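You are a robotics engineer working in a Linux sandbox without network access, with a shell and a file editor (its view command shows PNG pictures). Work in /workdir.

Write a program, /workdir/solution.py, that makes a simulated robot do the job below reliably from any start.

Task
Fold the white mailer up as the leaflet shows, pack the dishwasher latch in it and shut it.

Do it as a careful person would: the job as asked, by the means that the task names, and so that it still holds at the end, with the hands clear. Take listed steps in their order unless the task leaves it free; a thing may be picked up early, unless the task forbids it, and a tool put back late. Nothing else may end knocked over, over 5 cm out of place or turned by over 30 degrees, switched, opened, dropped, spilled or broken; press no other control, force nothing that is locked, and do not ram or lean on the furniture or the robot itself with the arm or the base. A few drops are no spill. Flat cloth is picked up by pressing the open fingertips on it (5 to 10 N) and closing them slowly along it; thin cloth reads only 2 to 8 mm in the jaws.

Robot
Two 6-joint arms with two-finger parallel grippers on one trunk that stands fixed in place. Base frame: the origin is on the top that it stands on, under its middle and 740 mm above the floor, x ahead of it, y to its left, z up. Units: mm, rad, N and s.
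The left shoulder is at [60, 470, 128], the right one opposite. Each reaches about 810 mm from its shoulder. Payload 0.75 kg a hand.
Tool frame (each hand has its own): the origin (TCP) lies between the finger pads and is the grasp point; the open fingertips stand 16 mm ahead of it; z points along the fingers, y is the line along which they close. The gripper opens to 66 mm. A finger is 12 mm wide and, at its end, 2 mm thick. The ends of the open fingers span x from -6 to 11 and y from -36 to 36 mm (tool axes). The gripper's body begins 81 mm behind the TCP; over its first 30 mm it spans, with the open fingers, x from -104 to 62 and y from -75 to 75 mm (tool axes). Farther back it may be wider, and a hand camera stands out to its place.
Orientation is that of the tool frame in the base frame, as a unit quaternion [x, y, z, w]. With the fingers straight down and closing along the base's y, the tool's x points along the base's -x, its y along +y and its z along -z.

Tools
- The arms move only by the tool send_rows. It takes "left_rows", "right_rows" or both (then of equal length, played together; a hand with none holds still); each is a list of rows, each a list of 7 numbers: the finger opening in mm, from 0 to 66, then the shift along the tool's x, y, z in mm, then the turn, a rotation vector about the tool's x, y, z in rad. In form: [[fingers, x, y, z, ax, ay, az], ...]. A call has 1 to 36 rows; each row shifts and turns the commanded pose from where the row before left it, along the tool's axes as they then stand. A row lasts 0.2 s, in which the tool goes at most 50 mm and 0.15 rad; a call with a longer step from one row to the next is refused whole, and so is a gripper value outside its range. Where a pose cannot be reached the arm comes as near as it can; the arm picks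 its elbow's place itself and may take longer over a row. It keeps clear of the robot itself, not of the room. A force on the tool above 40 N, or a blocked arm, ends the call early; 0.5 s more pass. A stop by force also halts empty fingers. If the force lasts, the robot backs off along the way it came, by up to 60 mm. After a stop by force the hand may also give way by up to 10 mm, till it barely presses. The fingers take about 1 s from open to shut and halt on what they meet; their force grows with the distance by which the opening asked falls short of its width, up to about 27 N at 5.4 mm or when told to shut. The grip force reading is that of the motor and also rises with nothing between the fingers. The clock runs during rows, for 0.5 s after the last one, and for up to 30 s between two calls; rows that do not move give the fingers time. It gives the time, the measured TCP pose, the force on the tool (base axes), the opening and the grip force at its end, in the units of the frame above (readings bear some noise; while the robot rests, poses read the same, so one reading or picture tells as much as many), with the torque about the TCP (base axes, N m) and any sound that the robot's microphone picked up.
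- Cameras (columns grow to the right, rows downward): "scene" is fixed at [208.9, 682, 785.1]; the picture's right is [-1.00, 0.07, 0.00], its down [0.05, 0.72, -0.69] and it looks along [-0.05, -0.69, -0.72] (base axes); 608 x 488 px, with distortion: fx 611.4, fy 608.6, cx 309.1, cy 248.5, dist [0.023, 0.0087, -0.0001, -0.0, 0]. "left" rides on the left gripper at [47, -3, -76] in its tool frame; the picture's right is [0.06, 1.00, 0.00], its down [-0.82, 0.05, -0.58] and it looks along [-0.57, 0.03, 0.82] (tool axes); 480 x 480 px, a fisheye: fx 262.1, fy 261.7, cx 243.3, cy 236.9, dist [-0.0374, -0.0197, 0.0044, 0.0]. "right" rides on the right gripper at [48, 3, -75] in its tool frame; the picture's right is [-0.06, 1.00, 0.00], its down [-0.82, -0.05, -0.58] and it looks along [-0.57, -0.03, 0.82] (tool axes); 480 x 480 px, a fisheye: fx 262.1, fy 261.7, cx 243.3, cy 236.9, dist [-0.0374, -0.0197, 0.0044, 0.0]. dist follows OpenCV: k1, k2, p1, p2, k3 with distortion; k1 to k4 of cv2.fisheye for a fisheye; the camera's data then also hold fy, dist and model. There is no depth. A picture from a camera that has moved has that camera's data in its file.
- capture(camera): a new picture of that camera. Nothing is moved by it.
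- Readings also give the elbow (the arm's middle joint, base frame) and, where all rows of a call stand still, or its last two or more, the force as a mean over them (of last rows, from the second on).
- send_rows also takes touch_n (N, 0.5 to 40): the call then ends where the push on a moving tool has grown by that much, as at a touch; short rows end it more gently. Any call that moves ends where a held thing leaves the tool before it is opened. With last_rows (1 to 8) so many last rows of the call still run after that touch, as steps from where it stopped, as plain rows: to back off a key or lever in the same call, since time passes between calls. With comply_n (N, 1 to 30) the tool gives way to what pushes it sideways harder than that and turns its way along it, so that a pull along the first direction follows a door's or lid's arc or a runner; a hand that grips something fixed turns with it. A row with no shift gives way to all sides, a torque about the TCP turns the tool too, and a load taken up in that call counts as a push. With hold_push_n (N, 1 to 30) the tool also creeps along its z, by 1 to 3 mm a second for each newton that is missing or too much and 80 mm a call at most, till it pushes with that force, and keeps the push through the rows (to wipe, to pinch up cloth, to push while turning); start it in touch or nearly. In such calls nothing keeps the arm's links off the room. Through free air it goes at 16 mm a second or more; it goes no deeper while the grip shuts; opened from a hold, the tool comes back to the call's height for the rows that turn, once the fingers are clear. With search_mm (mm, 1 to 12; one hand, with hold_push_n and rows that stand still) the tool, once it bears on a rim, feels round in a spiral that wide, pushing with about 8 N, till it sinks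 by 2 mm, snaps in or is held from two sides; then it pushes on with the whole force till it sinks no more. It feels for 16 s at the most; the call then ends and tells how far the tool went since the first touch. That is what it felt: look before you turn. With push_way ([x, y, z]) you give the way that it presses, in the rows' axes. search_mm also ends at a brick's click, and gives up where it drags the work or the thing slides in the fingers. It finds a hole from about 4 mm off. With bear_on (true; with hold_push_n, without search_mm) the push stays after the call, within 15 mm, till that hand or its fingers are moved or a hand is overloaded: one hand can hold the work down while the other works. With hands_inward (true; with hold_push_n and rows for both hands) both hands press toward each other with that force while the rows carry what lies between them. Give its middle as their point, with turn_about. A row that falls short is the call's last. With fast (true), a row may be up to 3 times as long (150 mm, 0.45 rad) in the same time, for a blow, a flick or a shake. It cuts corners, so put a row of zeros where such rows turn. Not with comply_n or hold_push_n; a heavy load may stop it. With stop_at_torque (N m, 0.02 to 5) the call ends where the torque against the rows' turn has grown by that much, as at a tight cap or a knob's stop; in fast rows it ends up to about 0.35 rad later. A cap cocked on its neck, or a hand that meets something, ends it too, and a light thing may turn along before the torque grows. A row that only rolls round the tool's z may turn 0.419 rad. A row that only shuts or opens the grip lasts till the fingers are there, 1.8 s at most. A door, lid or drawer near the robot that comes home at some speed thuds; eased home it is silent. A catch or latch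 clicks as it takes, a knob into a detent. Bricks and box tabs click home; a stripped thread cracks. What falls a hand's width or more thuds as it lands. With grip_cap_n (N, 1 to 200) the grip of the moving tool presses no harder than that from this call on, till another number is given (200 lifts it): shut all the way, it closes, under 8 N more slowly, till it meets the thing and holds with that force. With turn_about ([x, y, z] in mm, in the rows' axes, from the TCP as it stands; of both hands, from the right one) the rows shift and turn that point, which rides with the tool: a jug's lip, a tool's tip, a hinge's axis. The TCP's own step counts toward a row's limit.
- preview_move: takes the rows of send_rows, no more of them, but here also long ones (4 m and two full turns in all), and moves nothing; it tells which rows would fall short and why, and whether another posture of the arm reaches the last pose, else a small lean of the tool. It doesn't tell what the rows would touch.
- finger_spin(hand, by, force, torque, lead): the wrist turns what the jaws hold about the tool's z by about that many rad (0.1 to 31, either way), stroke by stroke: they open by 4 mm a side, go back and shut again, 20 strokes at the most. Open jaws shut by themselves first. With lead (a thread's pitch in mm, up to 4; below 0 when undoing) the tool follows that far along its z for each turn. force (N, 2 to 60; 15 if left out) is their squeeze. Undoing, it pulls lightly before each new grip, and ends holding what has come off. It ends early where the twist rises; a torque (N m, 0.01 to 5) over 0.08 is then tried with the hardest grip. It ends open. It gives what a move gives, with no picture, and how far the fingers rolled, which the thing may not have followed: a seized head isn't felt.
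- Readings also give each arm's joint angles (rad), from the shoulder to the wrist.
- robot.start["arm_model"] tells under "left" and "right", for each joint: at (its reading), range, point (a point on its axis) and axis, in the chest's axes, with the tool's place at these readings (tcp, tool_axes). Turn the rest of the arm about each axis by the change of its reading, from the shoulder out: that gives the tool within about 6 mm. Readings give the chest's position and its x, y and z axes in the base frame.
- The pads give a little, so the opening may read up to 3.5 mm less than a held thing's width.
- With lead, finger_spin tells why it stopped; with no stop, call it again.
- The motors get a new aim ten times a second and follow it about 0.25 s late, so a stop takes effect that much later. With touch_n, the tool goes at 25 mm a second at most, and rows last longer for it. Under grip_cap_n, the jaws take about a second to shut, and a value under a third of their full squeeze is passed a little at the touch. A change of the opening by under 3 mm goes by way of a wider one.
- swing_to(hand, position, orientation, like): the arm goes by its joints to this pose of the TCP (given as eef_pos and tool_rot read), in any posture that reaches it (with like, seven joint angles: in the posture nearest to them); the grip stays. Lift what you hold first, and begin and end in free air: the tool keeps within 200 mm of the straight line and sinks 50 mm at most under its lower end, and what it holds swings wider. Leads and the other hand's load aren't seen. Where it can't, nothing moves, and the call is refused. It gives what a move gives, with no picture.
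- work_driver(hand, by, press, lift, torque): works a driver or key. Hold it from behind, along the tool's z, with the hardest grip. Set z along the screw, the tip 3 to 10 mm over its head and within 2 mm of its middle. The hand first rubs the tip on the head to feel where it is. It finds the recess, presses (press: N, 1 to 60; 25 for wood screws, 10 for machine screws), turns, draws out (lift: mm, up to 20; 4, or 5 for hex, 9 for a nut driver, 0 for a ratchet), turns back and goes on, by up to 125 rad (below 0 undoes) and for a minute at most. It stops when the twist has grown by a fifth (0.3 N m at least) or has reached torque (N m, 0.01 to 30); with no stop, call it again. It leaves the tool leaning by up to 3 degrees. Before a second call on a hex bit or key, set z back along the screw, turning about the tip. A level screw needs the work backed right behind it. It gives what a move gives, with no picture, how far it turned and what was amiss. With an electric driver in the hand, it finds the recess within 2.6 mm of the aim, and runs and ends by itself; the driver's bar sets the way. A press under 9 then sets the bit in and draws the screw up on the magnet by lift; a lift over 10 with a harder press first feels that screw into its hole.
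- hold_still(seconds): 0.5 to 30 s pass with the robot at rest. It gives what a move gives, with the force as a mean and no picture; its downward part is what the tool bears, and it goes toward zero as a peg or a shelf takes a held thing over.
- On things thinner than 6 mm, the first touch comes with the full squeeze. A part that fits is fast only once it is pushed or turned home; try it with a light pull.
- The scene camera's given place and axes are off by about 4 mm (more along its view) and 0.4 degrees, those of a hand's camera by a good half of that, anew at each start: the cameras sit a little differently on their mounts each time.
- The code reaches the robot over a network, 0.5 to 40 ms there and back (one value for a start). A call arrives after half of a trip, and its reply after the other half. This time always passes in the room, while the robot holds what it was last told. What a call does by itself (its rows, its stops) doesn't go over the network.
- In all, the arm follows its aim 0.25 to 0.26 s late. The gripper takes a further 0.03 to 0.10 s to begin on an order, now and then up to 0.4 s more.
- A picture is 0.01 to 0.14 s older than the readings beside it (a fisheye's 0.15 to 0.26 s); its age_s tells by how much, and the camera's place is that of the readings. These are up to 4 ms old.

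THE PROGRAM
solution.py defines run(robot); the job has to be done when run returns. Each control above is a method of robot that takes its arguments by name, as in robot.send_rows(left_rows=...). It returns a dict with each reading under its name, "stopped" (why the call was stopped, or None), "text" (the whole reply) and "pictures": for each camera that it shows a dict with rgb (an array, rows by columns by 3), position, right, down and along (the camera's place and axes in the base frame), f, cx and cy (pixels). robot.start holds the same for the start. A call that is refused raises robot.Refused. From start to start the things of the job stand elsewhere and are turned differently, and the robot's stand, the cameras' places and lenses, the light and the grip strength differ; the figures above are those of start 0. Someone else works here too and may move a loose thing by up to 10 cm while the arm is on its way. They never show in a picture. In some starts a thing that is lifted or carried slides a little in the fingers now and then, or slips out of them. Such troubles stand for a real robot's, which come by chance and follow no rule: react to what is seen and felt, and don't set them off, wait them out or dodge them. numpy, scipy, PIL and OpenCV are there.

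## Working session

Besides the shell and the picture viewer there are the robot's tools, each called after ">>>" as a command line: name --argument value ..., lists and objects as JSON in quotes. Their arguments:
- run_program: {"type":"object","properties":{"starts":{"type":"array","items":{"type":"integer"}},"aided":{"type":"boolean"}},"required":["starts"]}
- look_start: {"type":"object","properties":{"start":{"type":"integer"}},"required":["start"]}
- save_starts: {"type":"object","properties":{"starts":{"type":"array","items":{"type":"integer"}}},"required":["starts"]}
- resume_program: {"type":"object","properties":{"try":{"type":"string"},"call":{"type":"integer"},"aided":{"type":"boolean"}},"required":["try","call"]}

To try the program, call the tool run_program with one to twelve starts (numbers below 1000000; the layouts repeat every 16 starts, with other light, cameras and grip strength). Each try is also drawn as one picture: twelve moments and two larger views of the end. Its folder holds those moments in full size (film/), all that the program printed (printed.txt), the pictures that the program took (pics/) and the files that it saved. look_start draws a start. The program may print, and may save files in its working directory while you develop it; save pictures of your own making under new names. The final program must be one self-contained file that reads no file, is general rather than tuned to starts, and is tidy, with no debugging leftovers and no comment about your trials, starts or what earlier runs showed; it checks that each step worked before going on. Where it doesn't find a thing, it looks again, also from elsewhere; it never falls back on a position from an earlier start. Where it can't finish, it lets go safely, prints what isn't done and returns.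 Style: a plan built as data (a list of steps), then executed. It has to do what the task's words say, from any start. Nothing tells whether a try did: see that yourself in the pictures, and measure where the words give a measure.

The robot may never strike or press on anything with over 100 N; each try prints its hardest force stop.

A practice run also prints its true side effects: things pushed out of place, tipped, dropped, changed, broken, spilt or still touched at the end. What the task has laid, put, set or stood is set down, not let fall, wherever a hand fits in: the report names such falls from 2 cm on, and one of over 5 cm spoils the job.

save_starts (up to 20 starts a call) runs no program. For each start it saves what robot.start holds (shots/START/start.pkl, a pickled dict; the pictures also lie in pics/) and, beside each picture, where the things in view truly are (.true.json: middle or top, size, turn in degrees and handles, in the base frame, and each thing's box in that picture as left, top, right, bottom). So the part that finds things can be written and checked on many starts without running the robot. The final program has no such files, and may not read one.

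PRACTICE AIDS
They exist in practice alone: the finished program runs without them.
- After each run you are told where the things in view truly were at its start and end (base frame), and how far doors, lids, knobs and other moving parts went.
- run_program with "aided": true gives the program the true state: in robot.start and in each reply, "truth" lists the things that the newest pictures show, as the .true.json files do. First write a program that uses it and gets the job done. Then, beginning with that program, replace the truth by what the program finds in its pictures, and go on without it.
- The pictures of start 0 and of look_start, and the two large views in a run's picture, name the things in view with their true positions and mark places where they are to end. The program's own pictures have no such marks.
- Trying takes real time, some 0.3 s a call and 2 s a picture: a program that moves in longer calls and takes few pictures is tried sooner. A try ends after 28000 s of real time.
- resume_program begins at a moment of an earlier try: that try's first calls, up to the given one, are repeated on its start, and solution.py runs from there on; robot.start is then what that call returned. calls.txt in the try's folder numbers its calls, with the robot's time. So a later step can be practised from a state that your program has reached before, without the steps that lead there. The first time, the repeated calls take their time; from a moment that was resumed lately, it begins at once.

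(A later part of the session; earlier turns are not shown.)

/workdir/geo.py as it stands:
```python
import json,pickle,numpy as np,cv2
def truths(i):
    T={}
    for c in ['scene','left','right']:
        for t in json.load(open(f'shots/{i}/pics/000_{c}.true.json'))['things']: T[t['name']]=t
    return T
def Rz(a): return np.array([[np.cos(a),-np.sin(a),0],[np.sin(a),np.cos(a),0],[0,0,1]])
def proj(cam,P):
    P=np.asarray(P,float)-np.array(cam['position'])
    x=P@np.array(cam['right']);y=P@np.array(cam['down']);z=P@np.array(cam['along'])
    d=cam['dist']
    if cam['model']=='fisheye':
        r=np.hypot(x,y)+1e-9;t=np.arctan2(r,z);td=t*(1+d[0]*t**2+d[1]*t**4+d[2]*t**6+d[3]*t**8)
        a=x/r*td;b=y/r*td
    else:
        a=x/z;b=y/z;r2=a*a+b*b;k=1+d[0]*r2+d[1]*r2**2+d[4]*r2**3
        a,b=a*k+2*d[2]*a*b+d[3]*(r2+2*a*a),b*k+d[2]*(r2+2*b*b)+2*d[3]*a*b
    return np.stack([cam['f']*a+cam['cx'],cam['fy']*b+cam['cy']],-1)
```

```bash
cd /workdir; cat stages.py
```

```text
from job import *
EDGE=408
def wall(a,r=42,T=0,t=35,y=25,g=36,N=0):
    R=tool(t,180,90); c,s=cs(a); u=np.array([c,0,s]); n=np.array([-s,0,c])
    return Way(np.array([56.5,y,1.5])+r*u-1.5*n,R,g,T*n-N*u,pad(R,[1,0,0],g))
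def to_edge(j): j.drag((EDGE-107+24,-165),0); j.s=-1; j.go(far=[Way([0,-110,100],tool(15,90,90),0)])
def front_up(j):
    j.s=-1
    def hold(z,N=0): return Way([-22,-48,z],tool(25,42,180),66,[0,0,-N])
    j.swing(far=hold(90),near=[wall(50,95,t=25),wall(-15,62,t=46),wall(90)])
    j.go(far=[hold(14)],near=[wall(12,64,t=42)]); j.go(40,far=[hold(4,25)],near=[wall(-12,62,t=46)]); j.go(40,near=[wall(-18,43,t=46)]); j.st('under')
    j.go(60,near=[wall(0,t=46,T=2),wall(15,t=46,T=5),wall(30,t=45,T=6)]); j.st(30)
    if j.a('front wall')<15: return False
    j.go(60,near=[wall(a,T=7) for a in range(50,146,15)]+[wall(148,T=10)]); j.st(148); j.wait(25); j.st('held')
    j.go(60,near=[wall(a) for a in range(140,60,-15)]); j.st('rel')
    j.go(near=[wall(55,70),wall(65,100,t=20)],far=[hold(10),hold(90),Way([-60,-200,120],hold(0).R,66)]); j.st("free")
def grip(a,r=36,g=0,up=0,y=22,tip=0):
    c,s=cs(a); return Way([56.5+r*c,y,1.5+r*s+up],tool(90-a+tip,180,90),g,at=(0,0,0))
def rolled(w,deg,y,up): R=Rx(deg); o=np.array([0,y,0]); return Way(o+R@(w.p-o)+[0,0,up],R@w.R,w.gap,at=w.at)
def carry(j,c,yaw):
    a=j.a('front wall',80); j.go(near=[grip(a,85,40),grip(a,g=40)]); j.go(near=[grip(a)]); j.go(40,near=[grip(a,up=8)]); j.st('lifted')
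    j.c,j.M=np.array([*c,0.]),Rz(yaw); j.go(80,near=[grip(a,up=8)]); j.go(30,near=[grip(a)]); j.go(near=[grip(a,g=40),grip(a,85,40)]); j.st('carried')
def to_a(j): j.s=-1; carry(j,(215,-110),40)
def peg(a,r=112,y=None,t=58,g=None,T=0,off=0):
    g=np.interp(a,[20,80],[66,36]) if g is None else g; y=np.interp(a,[40,100],[90,72]) if y is None else y
    R=tool(t,-90,-90)@Rz(-min(max(a,0),90)); c,s=cs(a); n=np.array([s,0,c]); slope=np.tan(np.arcsin(np.cos(np.radians(t))*max(c,0)))
    return Way(np.array([-56.5-r*c,y,1.5+r*s])-n*(1.5+(123-y)*slope+off),R,g,T*n,pad(R,-n,g))
def back_up(j):
    j.s=-1; a=j.a('front wall',80)
    def far(**k): return mirror(grip(a,**k))
    def low(y,z): w=peg(0); w.p=np.array([-168,y,z]); return w
    j.go(near=[Way([30,130,150],grip(a).R,66)]); j.swing(near=[low(140,60),low(140,8)]+[peg(x) for x in range(20,140,20)],far=[far(r=110,g=40),far(),rolled(far(),9,-123,21)])
    j.go(near=[low(140,8)],far=[far(g=40)]); j.go(far=[far()]); j.go(40,far=[rolled(far(),9,-123,21)]); j.st('lifted'); j.pic('scene','near')
    j.go(60,near=[low(90,8),low(90,14)]); j.go(40,far=[far()]); j.st('down'); j.go(far=[far(g=40),far(r=85,g=40)])
    def hold(z,N=0): return Way([10,-45,z],tool(20,80,180),40,[0,0,-N])
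    j.swing(far=[hold(100),hold(4)]); j.go(far=[hold(20)]); j.go(30,far=[hold(4,25)]); j.st('hold')
    if j.a('back wall')<3: return False
    j.go(60,near=[peg(x,T=2) for x in (20,40,60,82)]); j.st(82); j.wait(15); j.go(60,near=[peg(x) for x in (60,36)]); j.st('rel')
def back_over(j):
    j.s=-1
    def hold(z,N=0,y=-122): return Way([17,y,z],tool(32,90,180),34,[0,0,-N])
    j.go(far=[hold(15,y=-45),hold(25)]); j.go(30,far=[hold(10),hold(4,25)]); j.st('hold'); j.card(('wingN',),front=83,back=139)
    j.go(60,near=[peg(x,T=2) for x in (50,65,80,100,115,130)]+[peg(142,T=3)]); j.st(146)
    j.pic('scene','near'); j.wait(25); j.st('held')
    j.go(60,near=[peg(x) for x in (130,110,90,78)]); j.st('rel'); j.card(('wingN',),back=82); j.go(near=[peg(78,y=160)],far=[hold(10),hold(100,y=-170)]); j.st('free')
def rest(): return Way([30,190,130],tool(15,-90,-90),0)
def move_box(j,c,yaw):
    a=j.a('front wall',82); j.card(('front',)); j.swing(near=[grip(a,100,40),grip(a)]); carry(j,c,yaw); j.card()
def to_b(j): j.s=-1; j.go(far=[Way([90,-230,140],tool(32,90,180),34)]); j.park('far'); move_box(j,(215,-110),-25)
def base(z,N=0,y=-38): return Way([-2,y,z],tool(24,135,180),0,[0,0,-N])
def ear(e,sx,a=83,r=38,z=17,T=0,off=5):
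    c,s=cs(e); n=np.array([sx*c,s,0]); E=[0,45,90,130,170]
    beta=np.interp(e,E,[75,80,85,95,110] if sx>0 else [95,65,58,45,42]); t=np.interp(e,E,[32,32,34,36,42] if sx>0 else [42,38,36,34,38])
    return Way(np.array([sx*(56.5+z/np.tan(np.radians(a))-r*s),90+r*c,z])+off*n,tool(t,beta-180,180),0,-T*n)
def ears(j):
    j.swing(far=[base(110),base(4)]); j.go(far=[base(20)]); j.go(30,far=[base(4,20)]); j.st('hold')
    for sx,k in((1,'fearN'),(-1,'bearN')):
        a=j.a('front wall' if sx>0 else 'back wall',82); j.card((k,))
        def out(z): w=ear(-25,sx,a); w.p=w.p+[0,45,z]; return w
        j.swing(near=[out(70)]+[ear(e,sx) for e in(0,90,170)])
        j.see(); j.go(near=[out(70),out(10),ear(-20,sx,a)]); j.st('at')
        j.go(60,near=[ear(e,sx,a,T=2) for e in range(0,100,15)]); j.st(90)
        j.go(60,near=[ear(e,sx,a,T=3) for e in (105,120,135,150,160)]); j.st(160); j.pic('near','far'); j.wait(12); j.st('held')
        w=ear(80,sx,a); w.p=w.p+[0,90,30]
        j.go(80,near=[ear(e,sx,a) for e in (150,135,120,105,90)]+[w]); j.st('rel'); j.card(**{k:92})
    def nudge(x,y=108): return Way([x,y,105],tool(50,-90,180),0)
    j.card(('wingN',)); j.go(near=[nudge(-20,170),nudge(-115,170),nudge(-115)]); j.go(60,near=[nudge(-52)]); j.st('nudged'); j.go(60,near=[nudge(-85),nudge(-85,170),nudge(0,200)])
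    j.go(far=[base(10),base(90)]); j.st('free')
def ears_p(j): j.s=1; return ears(j)
def jaws(U,L,x=10,g=None):
    d=np.subtract(U,L); t=np.degrees(np.arctan2(d[1],-d[0])); R=tool(t,-90,-90); w=np.hypot(*d)
    return Way([x,*L],R,w if g is None else g,at=pad(R,[0,1,0],w))
def side_up(j,pivot=-201,roll=6):
    a=j.a('front wall',80); g=lambda a=a,**k: mirror(grip(a,**k)); j.card(('front','outerN','topN','innerN'))
    j.swing(far=[g(r=100,g=40),g()],near=[side(15,150,t=40),side(5,70,t=50),side(90,42,t=55),jaws((84,22),(95,22))])
    j.go(far=[g(g=40)],near=[side(3,125,t=50)]); j.go(far=[g()]); j.go(40,far=[rolled(g(88),roll,pivot,2)]); j.st('lifted')
    j.go(60,near=[side(5,75,t=50)]); j.go(40,far=[g(88)]); j.st('down'); j.go(far=[g(85,g=40),g(85,r=85,g=40)])
    j.swing(far=[base(90),base(4)]); j.go(far=[base(20)]); j.go(30,far=[base(4,25)]); j.st('hold')
    if j.a('near outer wall')<2: return False
    j.go(60,near=[side(22,68,0,1,t=50),fold(30,42,66)]); j.st('raised'); j.go(near=[fold(30,42)]); j.st('grasp')
    j.go(60,near=[fold(22,65),fold(8,90),fold(0,114)]); j.st('crease'); j.pic('near'); j.wait(15)
    j.go(60,near=[fold(10,100),fold(30,95)]); j.go(near=[fold(25,88,36)]); j.st('open'); j.go(near=[fold(25,88,36,d=75)]); j.st('rel')
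def D(a): return np.array(cs(a))
def knee(f,th): return np.array([93.4,1.5])+51*D(f)+6.7*D(f+th/2)
def fold(f,psi,g=0,d=10,x=10): return Way([x,*(knee(f,psi-f)+d*D(psi))],tool(90-psi,-90,-90),g)
def over(f,th,r=30,rl=42,out=0):
    U=knee(f,th)+r*D(f+th)+2.5*D(f+th-90)+[out,0]; L=np.array([93.4,1.5])+rl*D(f)+1.5*D(f-90)
    if f<76: L=U+44*D(-58)
    return jaws(U,L)
def side_over(j):
    j.card(('front','outerN','topN','innerN'))
    j.go(near=[over(18,58,out=60)]); j.see(); j.go(60,near=[over(18,58,out=8),over(30,60),over(45,60),over(60,62)]); j.st(60)
    j.go(60,near=[over(78,66)]); j.st(78)
    j.go(40,near=[over(86,90,rl=40)]); j.st(90); j.pic('near')
    j.go(40,near=[over(88,120,rl=35)]); j.st(120)
    j.go(40,near=[over(89,150,rl=27)]); j.st(150)
    j.go(40,near=[jaws((84,22),(95,22),g=0)]); j.wait(1); j.st(180); j.log(j.b.r.get(j.hand('near')+'_finger_gap')); j.wait(5)
    j.go(40,near=[jaws((70,22),(108,22))]); j.st('open'); j.go(near=[jaws((70,110),(108,110))],far=[base(10),base(90)]); j.st('free'); j.pic('near','scene')
def side_p(j): j.s=1; return side_up(j)
def over_p(j): j.s=1; return side_over(j)
```

```bash
cd /workdir; cat runs/047_start9/log.txt; ls runs/047_start9 runs/047_start9/pics runs/047_start9/film; cat dev.py; cat dry.py; cat coll.py; cat clr.py
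```

```text
-- ears_p after call 77
hold [0 0 1] [-1 -7 -0] (214,-110) y-24 BW=83 FW=82 LBE=-6 LLW=4 RBE=-6
at [-1 -2 0] [-1 -7 0] (214,-110) y-24 BW=83 FW=82 LBE=-6 LLW=4
90 [2 1 -1] [-2 -6 -0] (214,-110) y-24 BW=83 FW=84 LBE=-6 LLW=4 RBE=-6 RFE=92
160 [2 0 0] [-2 -6 -0] (214,-110) y-24 BW=83 FW=76 LBE=-6 LLW=4 RBE=-6 RFE=158
held [1 -0 2] [-2 -6 0] (214,-109) y-24 BW=83 FW=76 LBE=-6 LLW=4 RBE=-6 RFE=158
rel [1 0 -1] [-2 -6 0] (214,-109) y-24 BW=83 FW=76 LBE=-6 LLW=4 RFE=94
at [-1 1 -0] [-2 -6 0] (214,-109) y-24 BW=83 FW=76 LBE=-6 LLW=4 RBE=-6
90 [1 1 1] [-2 -6 0] (214,-109) y-24 BW=86 FW=76 LBE=-6 LLW=4 RBE=92 RFE=94
160 [-1 2 -1] [-2 -6 0] (214,-109) y-24 BW=76 FW=76 LBE=-6 RBE=161 RFE=95
held [-3 1 -3] [-2 -5 0] (214,-109) y-24 BW=76 FW=76 LBE=-6 RBE=166 RFE=94
rel [0 0 -2] [-2 -5 0] (214,-108) y-24 BW=76 FW=76 LBE=-6 RBE=99 RFE=76
nudged [-3 -0 -2] [-2 -5 -0] (214,-108) y-24 BW=92 FW=76 LBE=-6 LLW=4 L=4 RBE=99 RLW=6
free [-0 0 -0] [1 0 1] (214,-108) y-24 BW=85 FW=76 LBE=-6 LLW=4 RLW=2
-- side_p after call 102
lifted [-1 1 -1] [-0 -1 -0] (214,-108) y-24 t8 BW=84 FW=82 LBE=-6 LLW=4 LOW=2 LWT=2 RBE=99 RFE=76
down [0 0 -0] [0 0 1] (215,-107) y-24 t1 BW=83 FW=87 LBE=-6 RBE=99 RFE=76 RIW=4 RLW=2 ROW=9 RWT=4
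hold [1 -1 -0] [-2 -7 0] (214,-110) y-24 BW=82 FW=83 LBE=-6 RBE=99 RFE=76 RIW=4 RLW=2 ROW=10 RWT=5
raised [-4 -2 -1] [-2 -7 0] (214,-110) y-24 BW=82 FW=83 LBE=-6 RBE=99 RFE=76 RIW=6 RLW=2 ROW=10 RWT=6
grasp [2 3 -2] [-2 -7 -0] (214,-110) y-24 BW=82 FW=83 LBE=-6 RBE=99 RFE=76 RIW=8 RLW=2 ROW=26 RWT=8
crease [1 0 2] [-2 -7 0] (214,-110) y-24 BW=82 FW=83 LBE=-6 RBE=99 RFE=76 RIW=93 RLW=2 ROW=4 RWT=16
open [-0 -0 -0] [-2 -6 0] (214,-109) y-24 BW=82 FW=83 LBE=-6 LLW=4 RBE=99 RFE=76 RIW=58 ROW=10 RWT=6
rel [0 1 -0] [-2 -6 0] (214,-109) y-24 BW=82 FW=83 LBE=-6 LLW=4 RBE=99 RFE=76 RIW=56 ROW=10 RWT=6
-- over_p after call 124
60 [1 4 -1] [-2 -6 -0] (214,-109) y-24 BW=82 FW=83 LBE=-6 LLW=4 RBE=99 RFE=76 RIW=98 ROW=20 RWT=14
78 [4 3 1] [-2 -6 -0] (214,-109) y-24 BW=82 FW=83 LBE=-6 LLW=4 RBE=99 RFE=79 RIW=122 ROW=19 RWT=14
90 [-1 -1 1] [-2 -6 -0] (214,-109) y-24 BW=82 FW=83 LBE=-6 LLW=4 RBE=99 RFE=82 RIW=66 ROW=10 RWT=6
120 [1 -0 0] [-2 -6 -0] (214,-109) y-24 BW=82 FW=83 LBE=-6 RBE=99 RFE=86 RIW=64 ROW=10 RWT=6
150 [-0 -0 1] [-2 -6 -0] (214,-109) y-24 BW=82 FW=83 LBE=-6 RBE=99 RFE=88 RIW=64 ROW=10 RWT=6
180 [-0 -1 5] [-2 -6 -0] (214,-109) y-24 BW=82 FW=83 LBE=-6 RBE=99 RFE=92 RIW=64 ROW=10 RWT=6
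1.9
open [0 -1 0] [-2 -6 -0] (214,-109) y-24 BW=82 FW=83 LBE=-6 RBE=99 RFE=92 RIW=64 ROW=10 RWT=6
free [-0 -1 1] [-1 1 -0] (215,-109) y-24 BW=82 FW=83 LBE=-6 LLW=4 RBE=99 RFE=92 RIW=64 ROW=10
-- end after call 138
runs/047_start9:
calls.txt
film
film.png
log.txt
pics
printed.txt
solution.py

runs/047_start9/film:
00_165s.png
01_174s.png
02_183s.png
03_197s.png
04_215s.png
05_238s.png
06_252s.png
07_265s.png
08_281s.png
09_313s.png
10_325s.png
11_325s.png

runs/047_start9/pics:
100_scene.json
100_scene.png
113_left.json
113_left.png
114_right.json
114_right.png
122_left.json
122_left.png
123_right.json
123_right.png
151_left.json
151_left.png
161_left.json
161_left.png
170_left.json
170_left.png
171_scene.json
171_scene.png
import numpy as np, time, pickle, cv2, os
from scipy.spatial.transform import Rotation as Rot
np.set_printoptions(precision=1,suppress=True,linewidth=200)
def Rz(a): return Rot.from_euler('z',a,degrees=True).as_matrix()
def Ry(a): return Rot.from_euler('y',a,degrees=True).as_matrix()
def Rx(a): return Rot.from_euler('x',a,degrees=True).as_matrix()
def unit(v): v=np.asarray(v,float); return v/np.linalg.norm(v)
def frame(z,x):
    z=unit(z); x=np.asarray(x,float); x=unit(x-z*(x@z)); return np.stack([x,np.cross(z,x),z],1)
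def pose(r,h): return np.array(r[h+'_eef_pos']), Rot.from_quat(r[h+'_tool_rot']).as_matrix()
class Dev:
    def __init__(s,robot):
        s.robot=robot; s.r=robot.start
        s.cmd={h:pose(s.r,h) for h in('left','right')}; s.g={h:66 for h in s.cmd}
    def rows(s,h,way,step,ang):
        p,R=s.cmd[h]; out=[]
        for p1,R1,g in way:
            p1=np.asarray(p1,float)
            rv=Rot.from_matrix(R.T@R1).as_rotvec()
            n=max(1,int(np.ceil(max(np.linalg.norm(p1-p)/step,np.linalg.norm(rv)/ang))))
            for i in range(n):
                Ri=R@Rot.from_rotvec(rv*i/n).as_matrix()
                out.append([float(g),*map(float,Ri.T@(p1-p)/n),*map(float,rv/n)])
            p,R=p1,R1
        s.cmd[h]=(p,R); s.g[h]=g
        return out
    def go(s,step=40,ang=0.14,kw={},**ways):
        rows={h:s.rows(h,w,step,ang) for h,w in ways.items()}
        n=max(map(len,rows.values()))
        for h in rows: rows[h]+=[[s.g[h],0,0,0,0,0,0]]*(n-len(rows[h]))
        for i in range(0,n,36):
            s.r=s.robot.send_rows(**{h+'_rows':v[i:i+36] for h,v in rows.items()},**kw)
            if s.r['stopped']: print('STOP',s.r['stopped'])
        return s.r
    def show(s,h,tag=''):
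        p,R=pose(s.r,h); pc,Rc=s.cmd[h]
        print(tag,h,'read',p,'err',p-pc,np.degrees(Rot.from_matrix(R@Rc.T).as_rotvec()),'F',s.r[h+'_ft_force'],'gap',s.r[h+'_finger_gap'])
def T(r): return {t['name'].replace('white mailer ',''):t for t in r['truth']}
def mframe(r):
    m=T(r)['white mailer']; return np.array([*m['centre'][:2],0.]),Rz(m['yaw']-90)
def angs(r):
    t=T(r); m=t.get('white mailer',{}); c=m.get('centre',[0,0,0])
    return f"({c[0]:.0f},{c[1]:.0f}) y{m.get('yaw',0)-90:.0f}"+(f" t{m['tilt']}" if m.get('tilt') else '')+' '+' '.join(f"{''.join(w[0] for w in k.split()).upper()}={v['now']:.0f}" for k,v in sorted(t.items()) if 'now' in v and abs(v['now'])>=1.5)
def I(v): return '['+' '.join(f'{x:.0f}' for x in v)+']'
"""dry.py START : runs solution.py against a fake robot (kinematics only)"""
import sys,json,pickle,runpy,os,numpy as np,kin,core,coll
from scipy.spatial.transform import Rotation as Rot
from geo import truths
import model
core.GIVE=core.GIVE*0
def _grid(p):
    a,b=p.min(0),p.max(0); g=np.stack(np.meshgrid(*[np.linspace(a[i]+.01,b[i]-.01,int((b[i]-a[i])/5)+2) for i in(0,1)]),-1).reshape(-1,2); g=g[model.inside(p,g)]; return np.c_[g,np.full(len(g),1.5)]
GRID={n:_grid(p['poly']) for n,p in model.PANELS.items()}
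class Fake:
    card=None
    def touch(s,out):
        if s.card is None: return
        c,M,ang,skip=s.card; F=model.frames(ang)
        for h in kin.SIDE:
            p,R=kin.fk(h,s.q[h]+s.dq[h]); g=s.r[h+'_finger_gap']; _,_,names,B=coll.cl(g); k=[i for i,n in enumerate(names) if not n.endswith(('_0','_1','_2'))]
            if abs(s.q[h][4])<.22: out[h,'singular']=min(out.get((h,'singular'),(99,)),(abs(np.degrees(s.q[h][4])),'q4'))
            z,part=coll.table(p,R,g)
            if z<6: out[h,'table']=min(out.get((h,'table'),(99,)),(z,part))
            for n,P in GRID.items():
                if n.startswith(skip): continue
                Q=((P@F[n][0].T+F[n][1])@M.T+c-p)@R; Q=Q[np.linalg.norm(Q-[0,0,-60],axis=1)<170]
                if not len(Q): continue
                d=coll.sdf(Q,B[k]).min(0)-1.5
                if d.min()<5: out[h,n]=min(out.get((h,n),(99,)),(d.min(),names[k[d.argmin()]]))
    def tell(s,out):
        if out: print('call',s.n,s.tag,'; '.join(f'{h[0].upper()}.{v[1]}-{n} {v[0]:.0f}' for (h,n),v in out.items()))
    tag=''
    class Refused(Exception): pass
    def __init__(s,i):
        s.start=pickle.load(open(f'/workdir/shots/{i}/start.pkl','rb')); s.start['truth']=list(truths(i).values()); s.r=dict(s.start); s.n=0; s.t=0; s.r['dry']=s.start['dry']=True
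        s.q={h:kin.joints(s.r,h) for h in kin.SIDE}; s.cmd={h:kin.fk(h,s.q[h]-core.sag_band(h,s.q[h])[0]) for h in kin.SIDE}
        s.dq={h:np.radians(core.DQ.get(i,{}).get(h,np.zeros(6))) for h in kin.SIDE}
    def set(s,h,near=None):
        sol=kin.ik(h,*s.cmd[h])
        if not sol: print('cmd out of reach',h,s.cmd[h][0]); return
        q=min(sol,key=lambda a:abs(a-(s.q[h] if near is None else near)).sum()); q=q+core.sag_band(h,q)[0]; s.q[h]=q; p,R=kin.fk(h,q)
        s.r[h+'_eef_pos']=p.tolist(); s.r[h+'_tool_rot']=Rot.from_matrix(R).as_quat().tolist(); s.r[h+'_joint angles']=np.insert(q,2,0).tolist()
    def clear(s):
        a=[(*kin.fk(h,s.q[h]+s.dq[h]),s.r[h+'_finger_gap']) for h in kin.SIDE]; return coll.hands(*a[0],*a[1])
    def send_rows(s,**kw):
        s.n+=1; worst=(99,''); out={}
        for i in range(max(len(kw.get(h+'_rows',[])) for h in kin.SIDE)):
          for h in kin.SIDE:
            if h+'_rows' in kw:
                r=kw[h+'_rows'][i]
                assert np.linalg.norm(r[1:4])<=50 and np.linalg.norm(r[4:])<=.15,r
                p,R=s.cmd[h]; s.cmd[h]=(p+R@r[1:4],R@Rot.from_rotvec(r[4:]).as_matrix()); s.set(h); s.r[h+'_finger_gap']=r[0]
          worst=min(worst,s.clear()); s.touch(out)
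        s.tell(out)
        if worst[0]<12: print('call',s.n,s.tag,'hands near %.0f %s'%worst)
        return dict(s.r)
    def swing_to(s,hand,position,orientation,like=None):
        s.n+=1; q0=s.q[hand]; s.cmd[hand]=(np.array(position),Rot.from_quat(orientation).as_matrix()); s.set(hand,np.delete(like,2) if like else None); q1=s.q[hand]; out={}; worst=(99,'')
        for f in np.linspace(0,1,16): s.q[hand]=q0+f*(q1-q0); s.touch(out); worst=min(worst,s.clear())
        s.tell({(h,'SWING '+n):v for (h,n),v in out.items() if n!='singular'})
        if worst[0]<12: print('swing',s.n,s.tag,'hands near %.0f %s'%worst)
        return dict(s.r)
    def place(s,c,yaw): pass
    def capture(s,camera): return dict(s.r)
    def hold_still(s,seconds): return dict(s.r)
f=Fake(int(sys.argv[1])); run=runpy.run_path('/workdir/solution.py')['run']; os.chdir('/workdir/tmp'); run(f); print('dry ok',f.n,'calls')
"""offline clearance model of the two hands"""
import numpy as np, kin
def boxes(gap):
    B={'rail':((-35,-75,-105),(25,75,-72)),'block':((-112,-30,-140),(-35,30,-79)),'eye':((25,-20,-110),(66,20,-66)),'wrist':((-35,-35,-235),(35,35,-105))}
    for s in(1,-1):
        for k,d in enumerate(range(0,88,8)):
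            w=min(6+d*.29,26); a=gap/2+d*.07; t=gap/2+2+min(d,70)*.42; y=sorted((s*a,s*t))
            B[f'finger{s}_{k}']=((2.5-w,y[0],16-d-8),(2.5+w,y[1],16-d))
    return list(B),np.array(list(B.values()),float)
def cloud(gap):
    names,B=boxes(gap); P=[];N=[]
    for n,(a,b) in zip(names,B):
        g=np.stack(np.meshgrid(*[np.linspace(a[i],b[i],max(2,int((b[i]-a[i])/10)+2)) for i in range(3)]),-1).reshape(-1,3)
        g=g[((g==a)|(g==b)).any(1)]; P.append(g); N+=[n]*len(g)
    return np.vstack(P),np.array(N)
_C={}
def cl(gap):
    k=int(gap/3+.5)*3
    if k not in _C: _C[k]=(*cloud(k),*boxes(k))
    return _C[k]
def sdf(P,B):
    c=B.mean(1); h=(B[:,1]-B[:,0])/2; d=abs(P[:,None]-c)-h
    return np.linalg.norm(np.maximum(d,0),axis=2)+np.minimum(d.max(2),0)
def hands(pl,Rl,gl,pr,Rr,gr):
    P,N,_,_=cl(gl); _,_,names,B=cl(gr)
    Q=(P@Rl.T+pl-pr)@Rr; k=np.linalg.norm(Q-[0,0,-90],axis=1)<220
    if not k.any(): return 99,''
    d=sdf(Q[k],B); i,j=np.unravel_index(d.argmin(),d.shape); return d[i,j],f'L.{N[k][i]}-R.{names[j]}'
def table(p,R,g):
    P,N,_,_=cl(g); k=P[:,2]<-15; z=P[k]@R[2]+p[2]; return z.min(),N[k][z.argmin()]
import numpy as np, model, coll
from job import *
def _grid(p):
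    a,b=p.min(0),p.max(0); g=np.stack(np.meshgrid(*[np.linspace(a[i]+.01,b[i]-.01,int((b[i]-a[i])/5)+2) for i in(0,1)]),-1).reshape(-1,2); g=g[model.inside(p,g)]; return np.c_[g,np.full(len(g),1.5)]
GRID={n:_grid(p['poly']) for n,p in model.PANELS.items()}
def clear(w,ang,skip=(),k0=2):
    F=model.frames(ang); _,_,names,B=coll.cl(w.gap); k=[i for i,n in enumerate(names) if not(n.startswith('finger') and int(n.split('_')[1])<k0)]
    z,part=coll.table(w.tcp,w.R,w.gap); best=(z-3,part+'-table')
    for n,P in GRID.items():
        if n.startswith(skip): continue
        Q=(P@F[n][0].T+F[n][1]-w.tcp)@w.R; d=coll.sdf(Q,B[k]).min(0)-1.5; best=min(best,(d.min(),names[k[d.argmin()]]+'-'+n))
    return best
```

```bash
cd /workdir; cat kin.py model.py fit0.py geo.py; cat t1.py
```

```text
import numpy as np
from scipy.spatial.transform import Rotation as Rot
L1,L2,L3,BEND=305.9,300.0,200.0,0.1961
SIDE={'left':-1,'right':1}
LIM=np.array([[-3.05,3.05],[-1.81,1.22],[0.04,3.10],[-3.05,3.05],[-1.83,2.19],[-3.05,3.05]])
def rz(a): c,s=np.cos(a),np.sin(a); return np.array([[c,-s,0],[s,c,0],[0,0,1.]])
def ry(a): c,s=np.cos(a),np.sin(a); return np.array([[c,0,s],[0,1,0],[-s,0,c]])
def shoulder(h): return np.array([60.,-470*SIDE[h],128])
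def chain(h,q):
    s=SIDE[h]; p0=shoulder(h); R0=rz(s*q[0]); R1=R0@ry(q[1])
    pe=p0+R1@ry(BEND)@[0,0,L1]; R2=R1@ry(q[2]); pw=pe+R2[:,2]*L2
    R3=R2@rz(s*q[3]); R4=R3@ry(q[4]); R5=R4@rz(s*q[5])
    pts=np.array([p0,p0,pe,pw,pw,pw]); ax=np.array([[0,0,s],R0[:,1],R0[:,1],s*R2[:,2],R3[:,1],s*R4[:,2]])
    return pw+R5[:,2]*L3,R5,pts,ax
def fk(h,q): return chain(h,q)[:2]
def jac(h,q):
    p,R,pts,ax=chain(h,q); return np.vstack([np.cross(ax,p-pts).T,ax.T])
def ik(h,p,R):
    """all solutions (elbow up), within limits"""
    s=SIDE[h]; w=p-R[:,2]*L3-shoulder(h); d=np.linalg.norm(w)
    c=(d*d-L1*L1-L2*L2)/(2*L1*L2)
    if abs(c)>1: return []
    e=np.arccos(c); az=np.arctan2(w[1],w[0]); t=np.arctan2(np.hypot(w[0],w[1]),w[2])
    q1=t-np.arctan2(L2*np.sin(e),L1+L2*np.cos(e))-BEND; q2=e+BEND
    W=(rz(az)@ry(q1+q2)).T@R; out=[]
    b=np.arccos(np.clip(W[2,2],-1,1))
    for sg in (1,-1):
        q=np.array([s*az,q1,q2,s*np.arctan2(sg*W[1,2],sg*W[0,2]),sg*b,s*np.arctan2(sg*W[2,1],-sg*W[2,0])])
        if np.all(q>=LIM[:,0]) and np.all(q<=LIM[:,1]): out.append(q)
    return out
def joints(r,h): q=r[h+'_joint angles']; return np.array([q[0],q[1],q[3],q[4],q[5],q[6]])
import numpy as np, cv2
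from scipy.spatial.transform import Rotation as Rot
HALF=1.5
def _panels():
    P={}
    def add(name,parent,at,axis,poly): P[name]=dict(parent=parent,at=np.array([*at,HALF],float),axis=np.array([*axis,0],float),poly=np.array(poly,float))
    def sym(half): return half+[(x,-y) for x,y in half[::-1]]
    add('base',None,(0,0),(0,1),sym([(56.5,90),(56.5,93.4),(-56.5,93.4),(-56.5,90)]))
    notch=[(107-10.3*np.cos(a),10.3*np.sin(a)) for a in np.radians([15,40,65,90])]
    add('front','base',(56.5,0),(0,-1),sym(notch+[(107,90),(56.5,90)]))
    add('back','base',(-56.5,0),(0,1),sym([(-56.5,90),(-107.7,90),(-107.7,82)]))
    add('lid','back',(-107.7,0),(0,1),sym([(-107.7,82),(-218,82),(-218,76.5)]))
    add('tuck','lid',(-218,0),(0,1),sym([(-218,76.5),(-245,76.5),(-253.5,73.5),(-259.5,67.5),(-262,59)]))
    for s,n in((1,'+'),(-1,'-')):
        def m(poly): return [(x,s*y) for x,y in poly][::s]
        ear=[(59.5,90),(104,90),(103,116),(88.5,141),(62.5,141),(59.5,138)]
        add('fear'+n,'front',(0,s*90),(s,0),m(ear))
        add('bear'+n,'back',(0,s*90),(s,0),m([(-x,y) for x,y in ear][::-1]))
        add('outer'+n,'base',(0,s*93.4),(s,0),m([(-57,93.4),(57,93.4),(57,144.4),(-57,144.4)]))
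        add('top'+n,'outer'+n,(0,s*144.4),(s,0),m([(-54,144.4),(54,144.4),(54,151.1),(-54,151.1)]))
        add('inner'+n,'top'+n,(0,s*151.1),(s,0),m([(-53.5,151.1),(53.5,151.1),(51,198.5),(40,198.5),(39,201.5),(20,201.5),(19,198.5),(-19,198.5),(-20,201.5),(-39,201.5),(-40,198.5),(-51,198.5)]))
        add('wing'+n,'lid',(0,s*82),(s,0),m([(-209.5,82),(-109.5,82),(-112,90),(-118,98),(-129,107.5),(-156,123),(-196,123)]))
    return P
PANELS=_panels()
SLOTS=[np.array([(a*18,b*83.5),(a*41,b*83.5),(a*41,b*87.8),(a*18,b*87.8)],float)[::-a*b] for a in(1,-1) for b in(1,-1)]
def frames(ang):
    F={}
    for n,p in PANELS.items():
        if p['parent'] is None: F[n]=(np.eye(3),np.zeros(3)); continue
        R0,t0=F[p['parent']]; R=Rot.from_rotvec(p['axis']*np.radians(ang.get(n,0))).as_matrix()
        F[n]=(R0@R,R0@(p['at']-R@p['at'])+t0)
    return F
def inside(poly,pts):
    x,y=pts[:,0,None],pts[:,1,None]; a=poly; b=np.roll(poly,-1,0)
    with np.errstate(all='ignore'):
        c=((a[:,1]>y)!=(b[:,1]>y))&(x<(b[:,0]-a[:,0])*(y-a[:,1])/(b[:,1]-a[:,1])+a[:,0])
    return c.sum(1)%2==1
def _samples(step=4):
    out=[]
    for k,(n,p) in enumerate(PANELS.items()):
        for poly in [p['poly']]+(SLOTS if n=='base' else []):
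            for a,b in zip(poly,np.roll(poly,-1,0)):
                L=np.linalg.norm(b-a)
                if L<2: continue
                t=(b-a)/L; nr=np.array([t[1],-t[0]]); m=max(1,int(L/(step if poly is p['poly'] else step/2)))
                for f in (np.arange(m)+.5)/m:
                    q=a+f*(b-a); o=(q+0.5*nr)[None]
                    if any(inside(r['poly'],o)[0] for r in PANELS.values()) and poly is p['poly']: continue
                    out.append([k,*q,*t])
    return np.array(out)
SAMPLES=_samples()
def project(cam,P):
    """P in camera axes"""
    x,y,z=P[...,0],P[...,1],P[...,2]; d=cam['dist']
    if cam['model']=='fisheye':
        r=np.hypot(x,y)+1e-9;t=np.minimum(np.arctan2(r,z),1.4);t2=t*t;k=t*(1+t2*(d[0]+t2*(d[1]+t2*(d[2]+t2*d[3]))))/r
        a,b=x*k,y*k
    else:
        z=np.maximum(z,1);a=x/z;b=y/z;r2=a*a+b*b;k=1+d[0]*r2+d[1]*r2**2+d[4]*r2**3
        a,b=a*k+2*d[2]*a*b+d[3]*(r2+2*a*a),b*k+d[2]*(r2+2*b*b)+2*d[3]*a*b
    return np.stack([cam['f']*a+cam['cx'],cam['fy']*b+cam['cy']],-1)
def campose(cam): return np.array(cam['position'],float),np.stack([cam['right'],cam['down'],cam['along']],1)
from model import *
from dev import *
def sample(img,uv): 
    uv=uv.astype(np.float32); return cv2.remap(img,uv[...,0],uv[...,1],cv2.INTER_LINEAR,borderMode=cv2.BORDER_REPLICATE)
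P3=np.c_[SAMPLES[:,1:3],np.full(len(SAMPLES),3.)]; N3=np.c_[SAMPLES[:,4],-SAMPLES[:,3],np.zeros(len(SAMPLES))]; T3=np.c_[SAMPLES[:,3:5],np.zeros(len(SAMPLES))]
def prep(cam):
    im=cam['rgb'].astype(np.float32); b=im[...,2]
    g=np.log(cv2.GaussianBlur(b,(0,0),0.8)+25)
    dark=(cv2.GaussianBlur(im.max(2),(0,0),1.5)<62).astype(np.uint8)
    dark=cv2.dilate(cv2.morphologyEx(dark,cv2.MORPH_OPEN,np.ones((13,13))),np.ones((5,5))) if cam['model']=='fisheye' else dark*0
    return cv2.GaussianBlur(b,(0,0),0.7),g,dark.astype(np.float32)
def fitcam(cam,p,R,pivot,dbg=None):
    b,g,dark=prep(cam); H,W=g.shape
    def pose_(x):
        D=Rot.from_rotvec(x[3:]).as_matrix(); return pivot+D@(p-pivot)+x[:3],D@R
    def pr(x,P):
        pp,RR=pose_(x); return project(cam,(P-pp)@RR)
    def nor(x):
        uv=pr(x,P3); t=pr(x,P3+T3*.5)-uv; t/=np.linalg.norm(t,axis=1)[:,None]+1e-9; n=np.c_[t[:,1],-t[:,0]]
        n*=np.sign(np.sum(n*(pr(x,P3+N3*.5)-uv),1))[:,None]
        ok=(uv[:,0]>3)&(uv[:,0]<W-4)&(uv[:,1]>3)&(uv[:,1]<H-4)&(sample(dark,uv[None])[0]<.5)
        return uv,n,ok
    def refine(x,rs):
        for rng in rs:
            uv,n,ok=nor(x); s=np.arange(-rng-1,rng+1.01,0.5 if rng<6 else 1)
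            pts=uv[:,None]+n[:,None]*s[None,:,None]; pf=sample(g if rng>3 else b,pts); dk=sample(dark,pts)
            gr=(pf[:,:-2]-pf[:,2:])/(s[2]-s[0])*(dk[:,1:-1]<.5)
            if rng<=3: gr=gr/(pf.mean(1)[:,None]+25)
            k=np.clip(np.argmax(np.minimum(gr,.25)*np.exp(-.5*(s[1:-1]/rng/1.0)**2)+.05*gr,1),1,gr.shape[1]-2); i=np.arange(len(k))
            g0,g1,g2=gr[i,k-1],gr[i,k],gr[i,k+1]; e=s[1:-1][k]+np.clip(.5*(g0-g2)/np.minimum(g0-2*g1+g2,-1e-6),-1,1)*(s[1]-s[0])
            good=ok&(g1>.06)
            J=np.stack([np.sum((pr(x+dx,P3)-uv)*n,1)/dx.sum() for dx in np.diag([.1,.1,.1,.001,.001,.001])],1)
            Pm=np.diag([1/12.]*3+[1/.08]*3)**2*4; dx=np.zeros(6)
            for it in range(6):
                r=e-J@dx; w=good/(1+(r/(0.3*rng*(.8**it)+.2))**2)**1.5
                dx=np.linalg.solve(J.T@(J*w[:,None])+Pm,J.T@(w*e)-Pm@x)
            x=x+dx
        r=e-J@dx
        return x,(good&(abs(r)<1)).sum(),ok.sum(),r,good
    starts=[np.zeros(6)]+[np.r_[0,0,0,s*0.06*np.eye(3)[k]] for k in range(3) for s in(1,-1)]+[np.r_[s*9*np.eye(3)[k],0,0,0] for k in range(3) for s in(1,-1)]
    best=max((refine(x,[24,16,10,6,4]) for x in starts),key=lambda t:t[1])
    x,n,m,r,good=refine(best[0],[4,3,2,2])
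    if dbg is not None:
        o=cv2.resize(cam['rgb'][...,::-1].copy(),None,fx=1,fy=1); uv=pr(x,P3)
        for (u,v),gd,rr in zip(uv,good,r): cv2.circle(o,(int(u+.5),int(v+.5)),1,(0,200,0) if gd and abs(rr)<1 else (0,0,255),-1)
        dbg.append(o)
    return (*pose_(x),n,m)
if __name__=='__main__':
    out={}
    for s in (14,9):
        L=pickle.load(open(f'runs/006_start{s}/log.pkl','rb')); dbg=[]; res=[]
        for h,r,cam in L:
            c,M=mframe(r); p,R=campose(cam); p=M.T@(p-c); R=M.T@R
            piv=M.T@(pose(r,h)[0]-c) if h!='scene' else np.zeros(3)
            p1,R1,n,m=fitcam(cam,p,R,piv,dbg); D=R1@R.T
            print(h,n,m,'tcp err',M@(p1+D@(piv-p)-piv),'rot',M@np.degrees(Rot.from_matrix(D).as_rotvec()),'tool',np.degrees(Rot.from_matrix(D).as_rotvec())@M.T@pose(r,h)[1] if h!='scene' else '')
            res.append((h,r,cam,p1,R1,n,m))
        out[s]=res
    pickle.dump(out,open('tmp/cal.pkl','wb'))
    cv2.imwrite('tmp/a.png',np.vstack([np.hstack(dbg[1+i*16:4+i*16]) for i in range(2)]))
import json,pickle,numpy as np,cv2
def truths(i):
    T={}
    for c in ['scene','left','right']:
        for t in json.load(open(f'shots/{i}/pics/000_{c}.true.json'))['things']: T[t['name']]=t
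    return T
def Rz(a): return np.array([[np.cos(a),-np.sin(a),0],[np.sin(a),np.cos(a),0],[0,0,1]])
def proj(cam,P):
    P=np.asarray(P,float)-np.array(cam['position'])
    x=P@np.array(cam['right']);y=P@np.array(cam['down']);z=P@np.array(cam['along'])
    d=cam['dist']
    if cam['model']=='fisheye':
        r=np.hypot(x,y)+1e-9;t=np.arctan2(r,z);td=t*(1+d[0]*t**2+d[1]*t**4+d[2]*t**6+d[3]*t**8)
        a=x/r*td;b=y/r*td
    else:
        a=x/z;b=y/z;r2=a*a+b*b;k=1+d[0]*r2+d[1]*r2**2+d[4]*r2**3
        a,b=a*k+2*d[2]*a*b+d[3]*(r2+2*a*a),b*k+d[2]*(r2+2*b*b)+2*d[3]*a*b
    return np.stack([cam['f']*a+cam['cx'],cam['fy']*b+cam['cy']],-1)
from fit0 import *
import kin
from scipy.optimize import least_squares
C=pickle.load(open('tmp/cal.pkl','rb'))
s=4.0
X,Y=np.meshgrid(np.arange(-270,115,1/s),np.arange(-10,210,1/s),indexing='ij')
acc=0;ws=0
for st in C:
    for h,r,cam,p,R,n,m in C[st]:
        if h=='scene': continue
        b,g,dark=prep(cam)
        for sg in(1,-1):
            P=(np.stack([X,Y*sg,0*X+3],-1)-p); d=np.linalg.norm(P,axis=-1); uv=project(cam,P@R)
            w=(p[2]/d/d)**3*(np.hypot(uv[...,0]-240,uv[...,1]-240)<235)*(sample(dark,uv)<.1)
            acc=acc+sample(cam['rgb'].astype(np.float32),uv)*w[...,None]; ws=ws+w
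o=np.ascontiguousarray((acc/ws[...,None]).astype(np.uint8)[...,::-1])
for poly in [p['poly'] for p in PANELS.values()]+SLOTS:
    cv2.polylines(o,[np.int32(np.c_[(poly[:,1]+10)*s,(poly[:,0]+270)*s]*16)],True,(255,0,0),1,cv2.LINE_AA,4)
cv2.imwrite('tmp/a.png',cv2.rotate(o,cv2.ROTATE_90_COUNTERCLOCKWISE))
np.set_printoptions(precision=2)
for st in C:
  for h in('left','right'):
    D=[]
    for hh,r,cam,p,R,n,m in C[st]:
        if hh!=h: continue
        c,M=mframe(r); pt,Rt=pose(r,h); pc,Rc=campose(cam); q=kin.joints(r,h); q=min(kin.ik(h,pt,Rt),key=lambda a:abs(a-q).sum())
        D.append((q,Rt.T@(pc-pt),Rt.T@Rc,c+M@p,M@R,np.r_[r[h+'_ft_force'],1000*np.array(r[h+'_wrist_torque'])],c))
    mp=np.mean([d[1] for d in D],0); mR=Rot.from_matrix([d[2] for d in D]).mean().as_matrix()
    print(st,h,'mount',mp,np.std([d[1] for d in D],0))
    def grav(q):
        p,R,pts,ax=kin.chain(h,q); ms=[(0.8,(pts[1]+pts[2])/2,1),(0.8,(pts[2]+pts[3])/2,3),(0.9,pts[3]+R@[-10,0,70],5)]
        return np.array([sum(ax[j]@np.cross(c-pts[j],[0,0,-9.8*m]) for m,c,k in ms if k>=j) for j in range(6)])/1000
    for mode in range(4):
        def res(x):
            out=[]
            for q,_,_,p,R,F,c in D:
                fr=kin.jac(h,q).T@F/1000
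                qq=q+x[:6]+(mode>0)*x[12:18]*grav(q)+(mode==2)*x[18:24]*np.sign(grav(q))+(mode==3)*x[18:24]*np.tanh(fr*3)
                pt,Rt=kin.fk(h,qq); W=kin.rz(x[26])
                out+=[*(pt+Rt@(mp+x[6:9])-(c+W@(p-c)+[x[24],x[25],0])),*(Rot.from_matrix(Rt@Rot.from_rotvec(x[9:12]).as_matrix()@mR@(W@R).T).as_rotvec()*150)]
            return np.r_[out,x[:6]*20,x[6:9]*.4,x[9:12]*150,x[12:24]*20,x[24:26]*2,x[26]*100]
        f=least_squares(res,np.zeros(27),x_scale='jac'); r=f.fun[:6*len(D)].reshape(-1,6); x=f.x
        print('  ',mode,'rms',r.std(0)*[1,1,1,.38,.38,.38],'dq',np.degrees(x[:6]),'mount',x[6:9],np.degrees(x[9:12]),np.degrees(x[12:18]) if mode else'',np.degrees(x[18:24]) if mode>1 else '')
```

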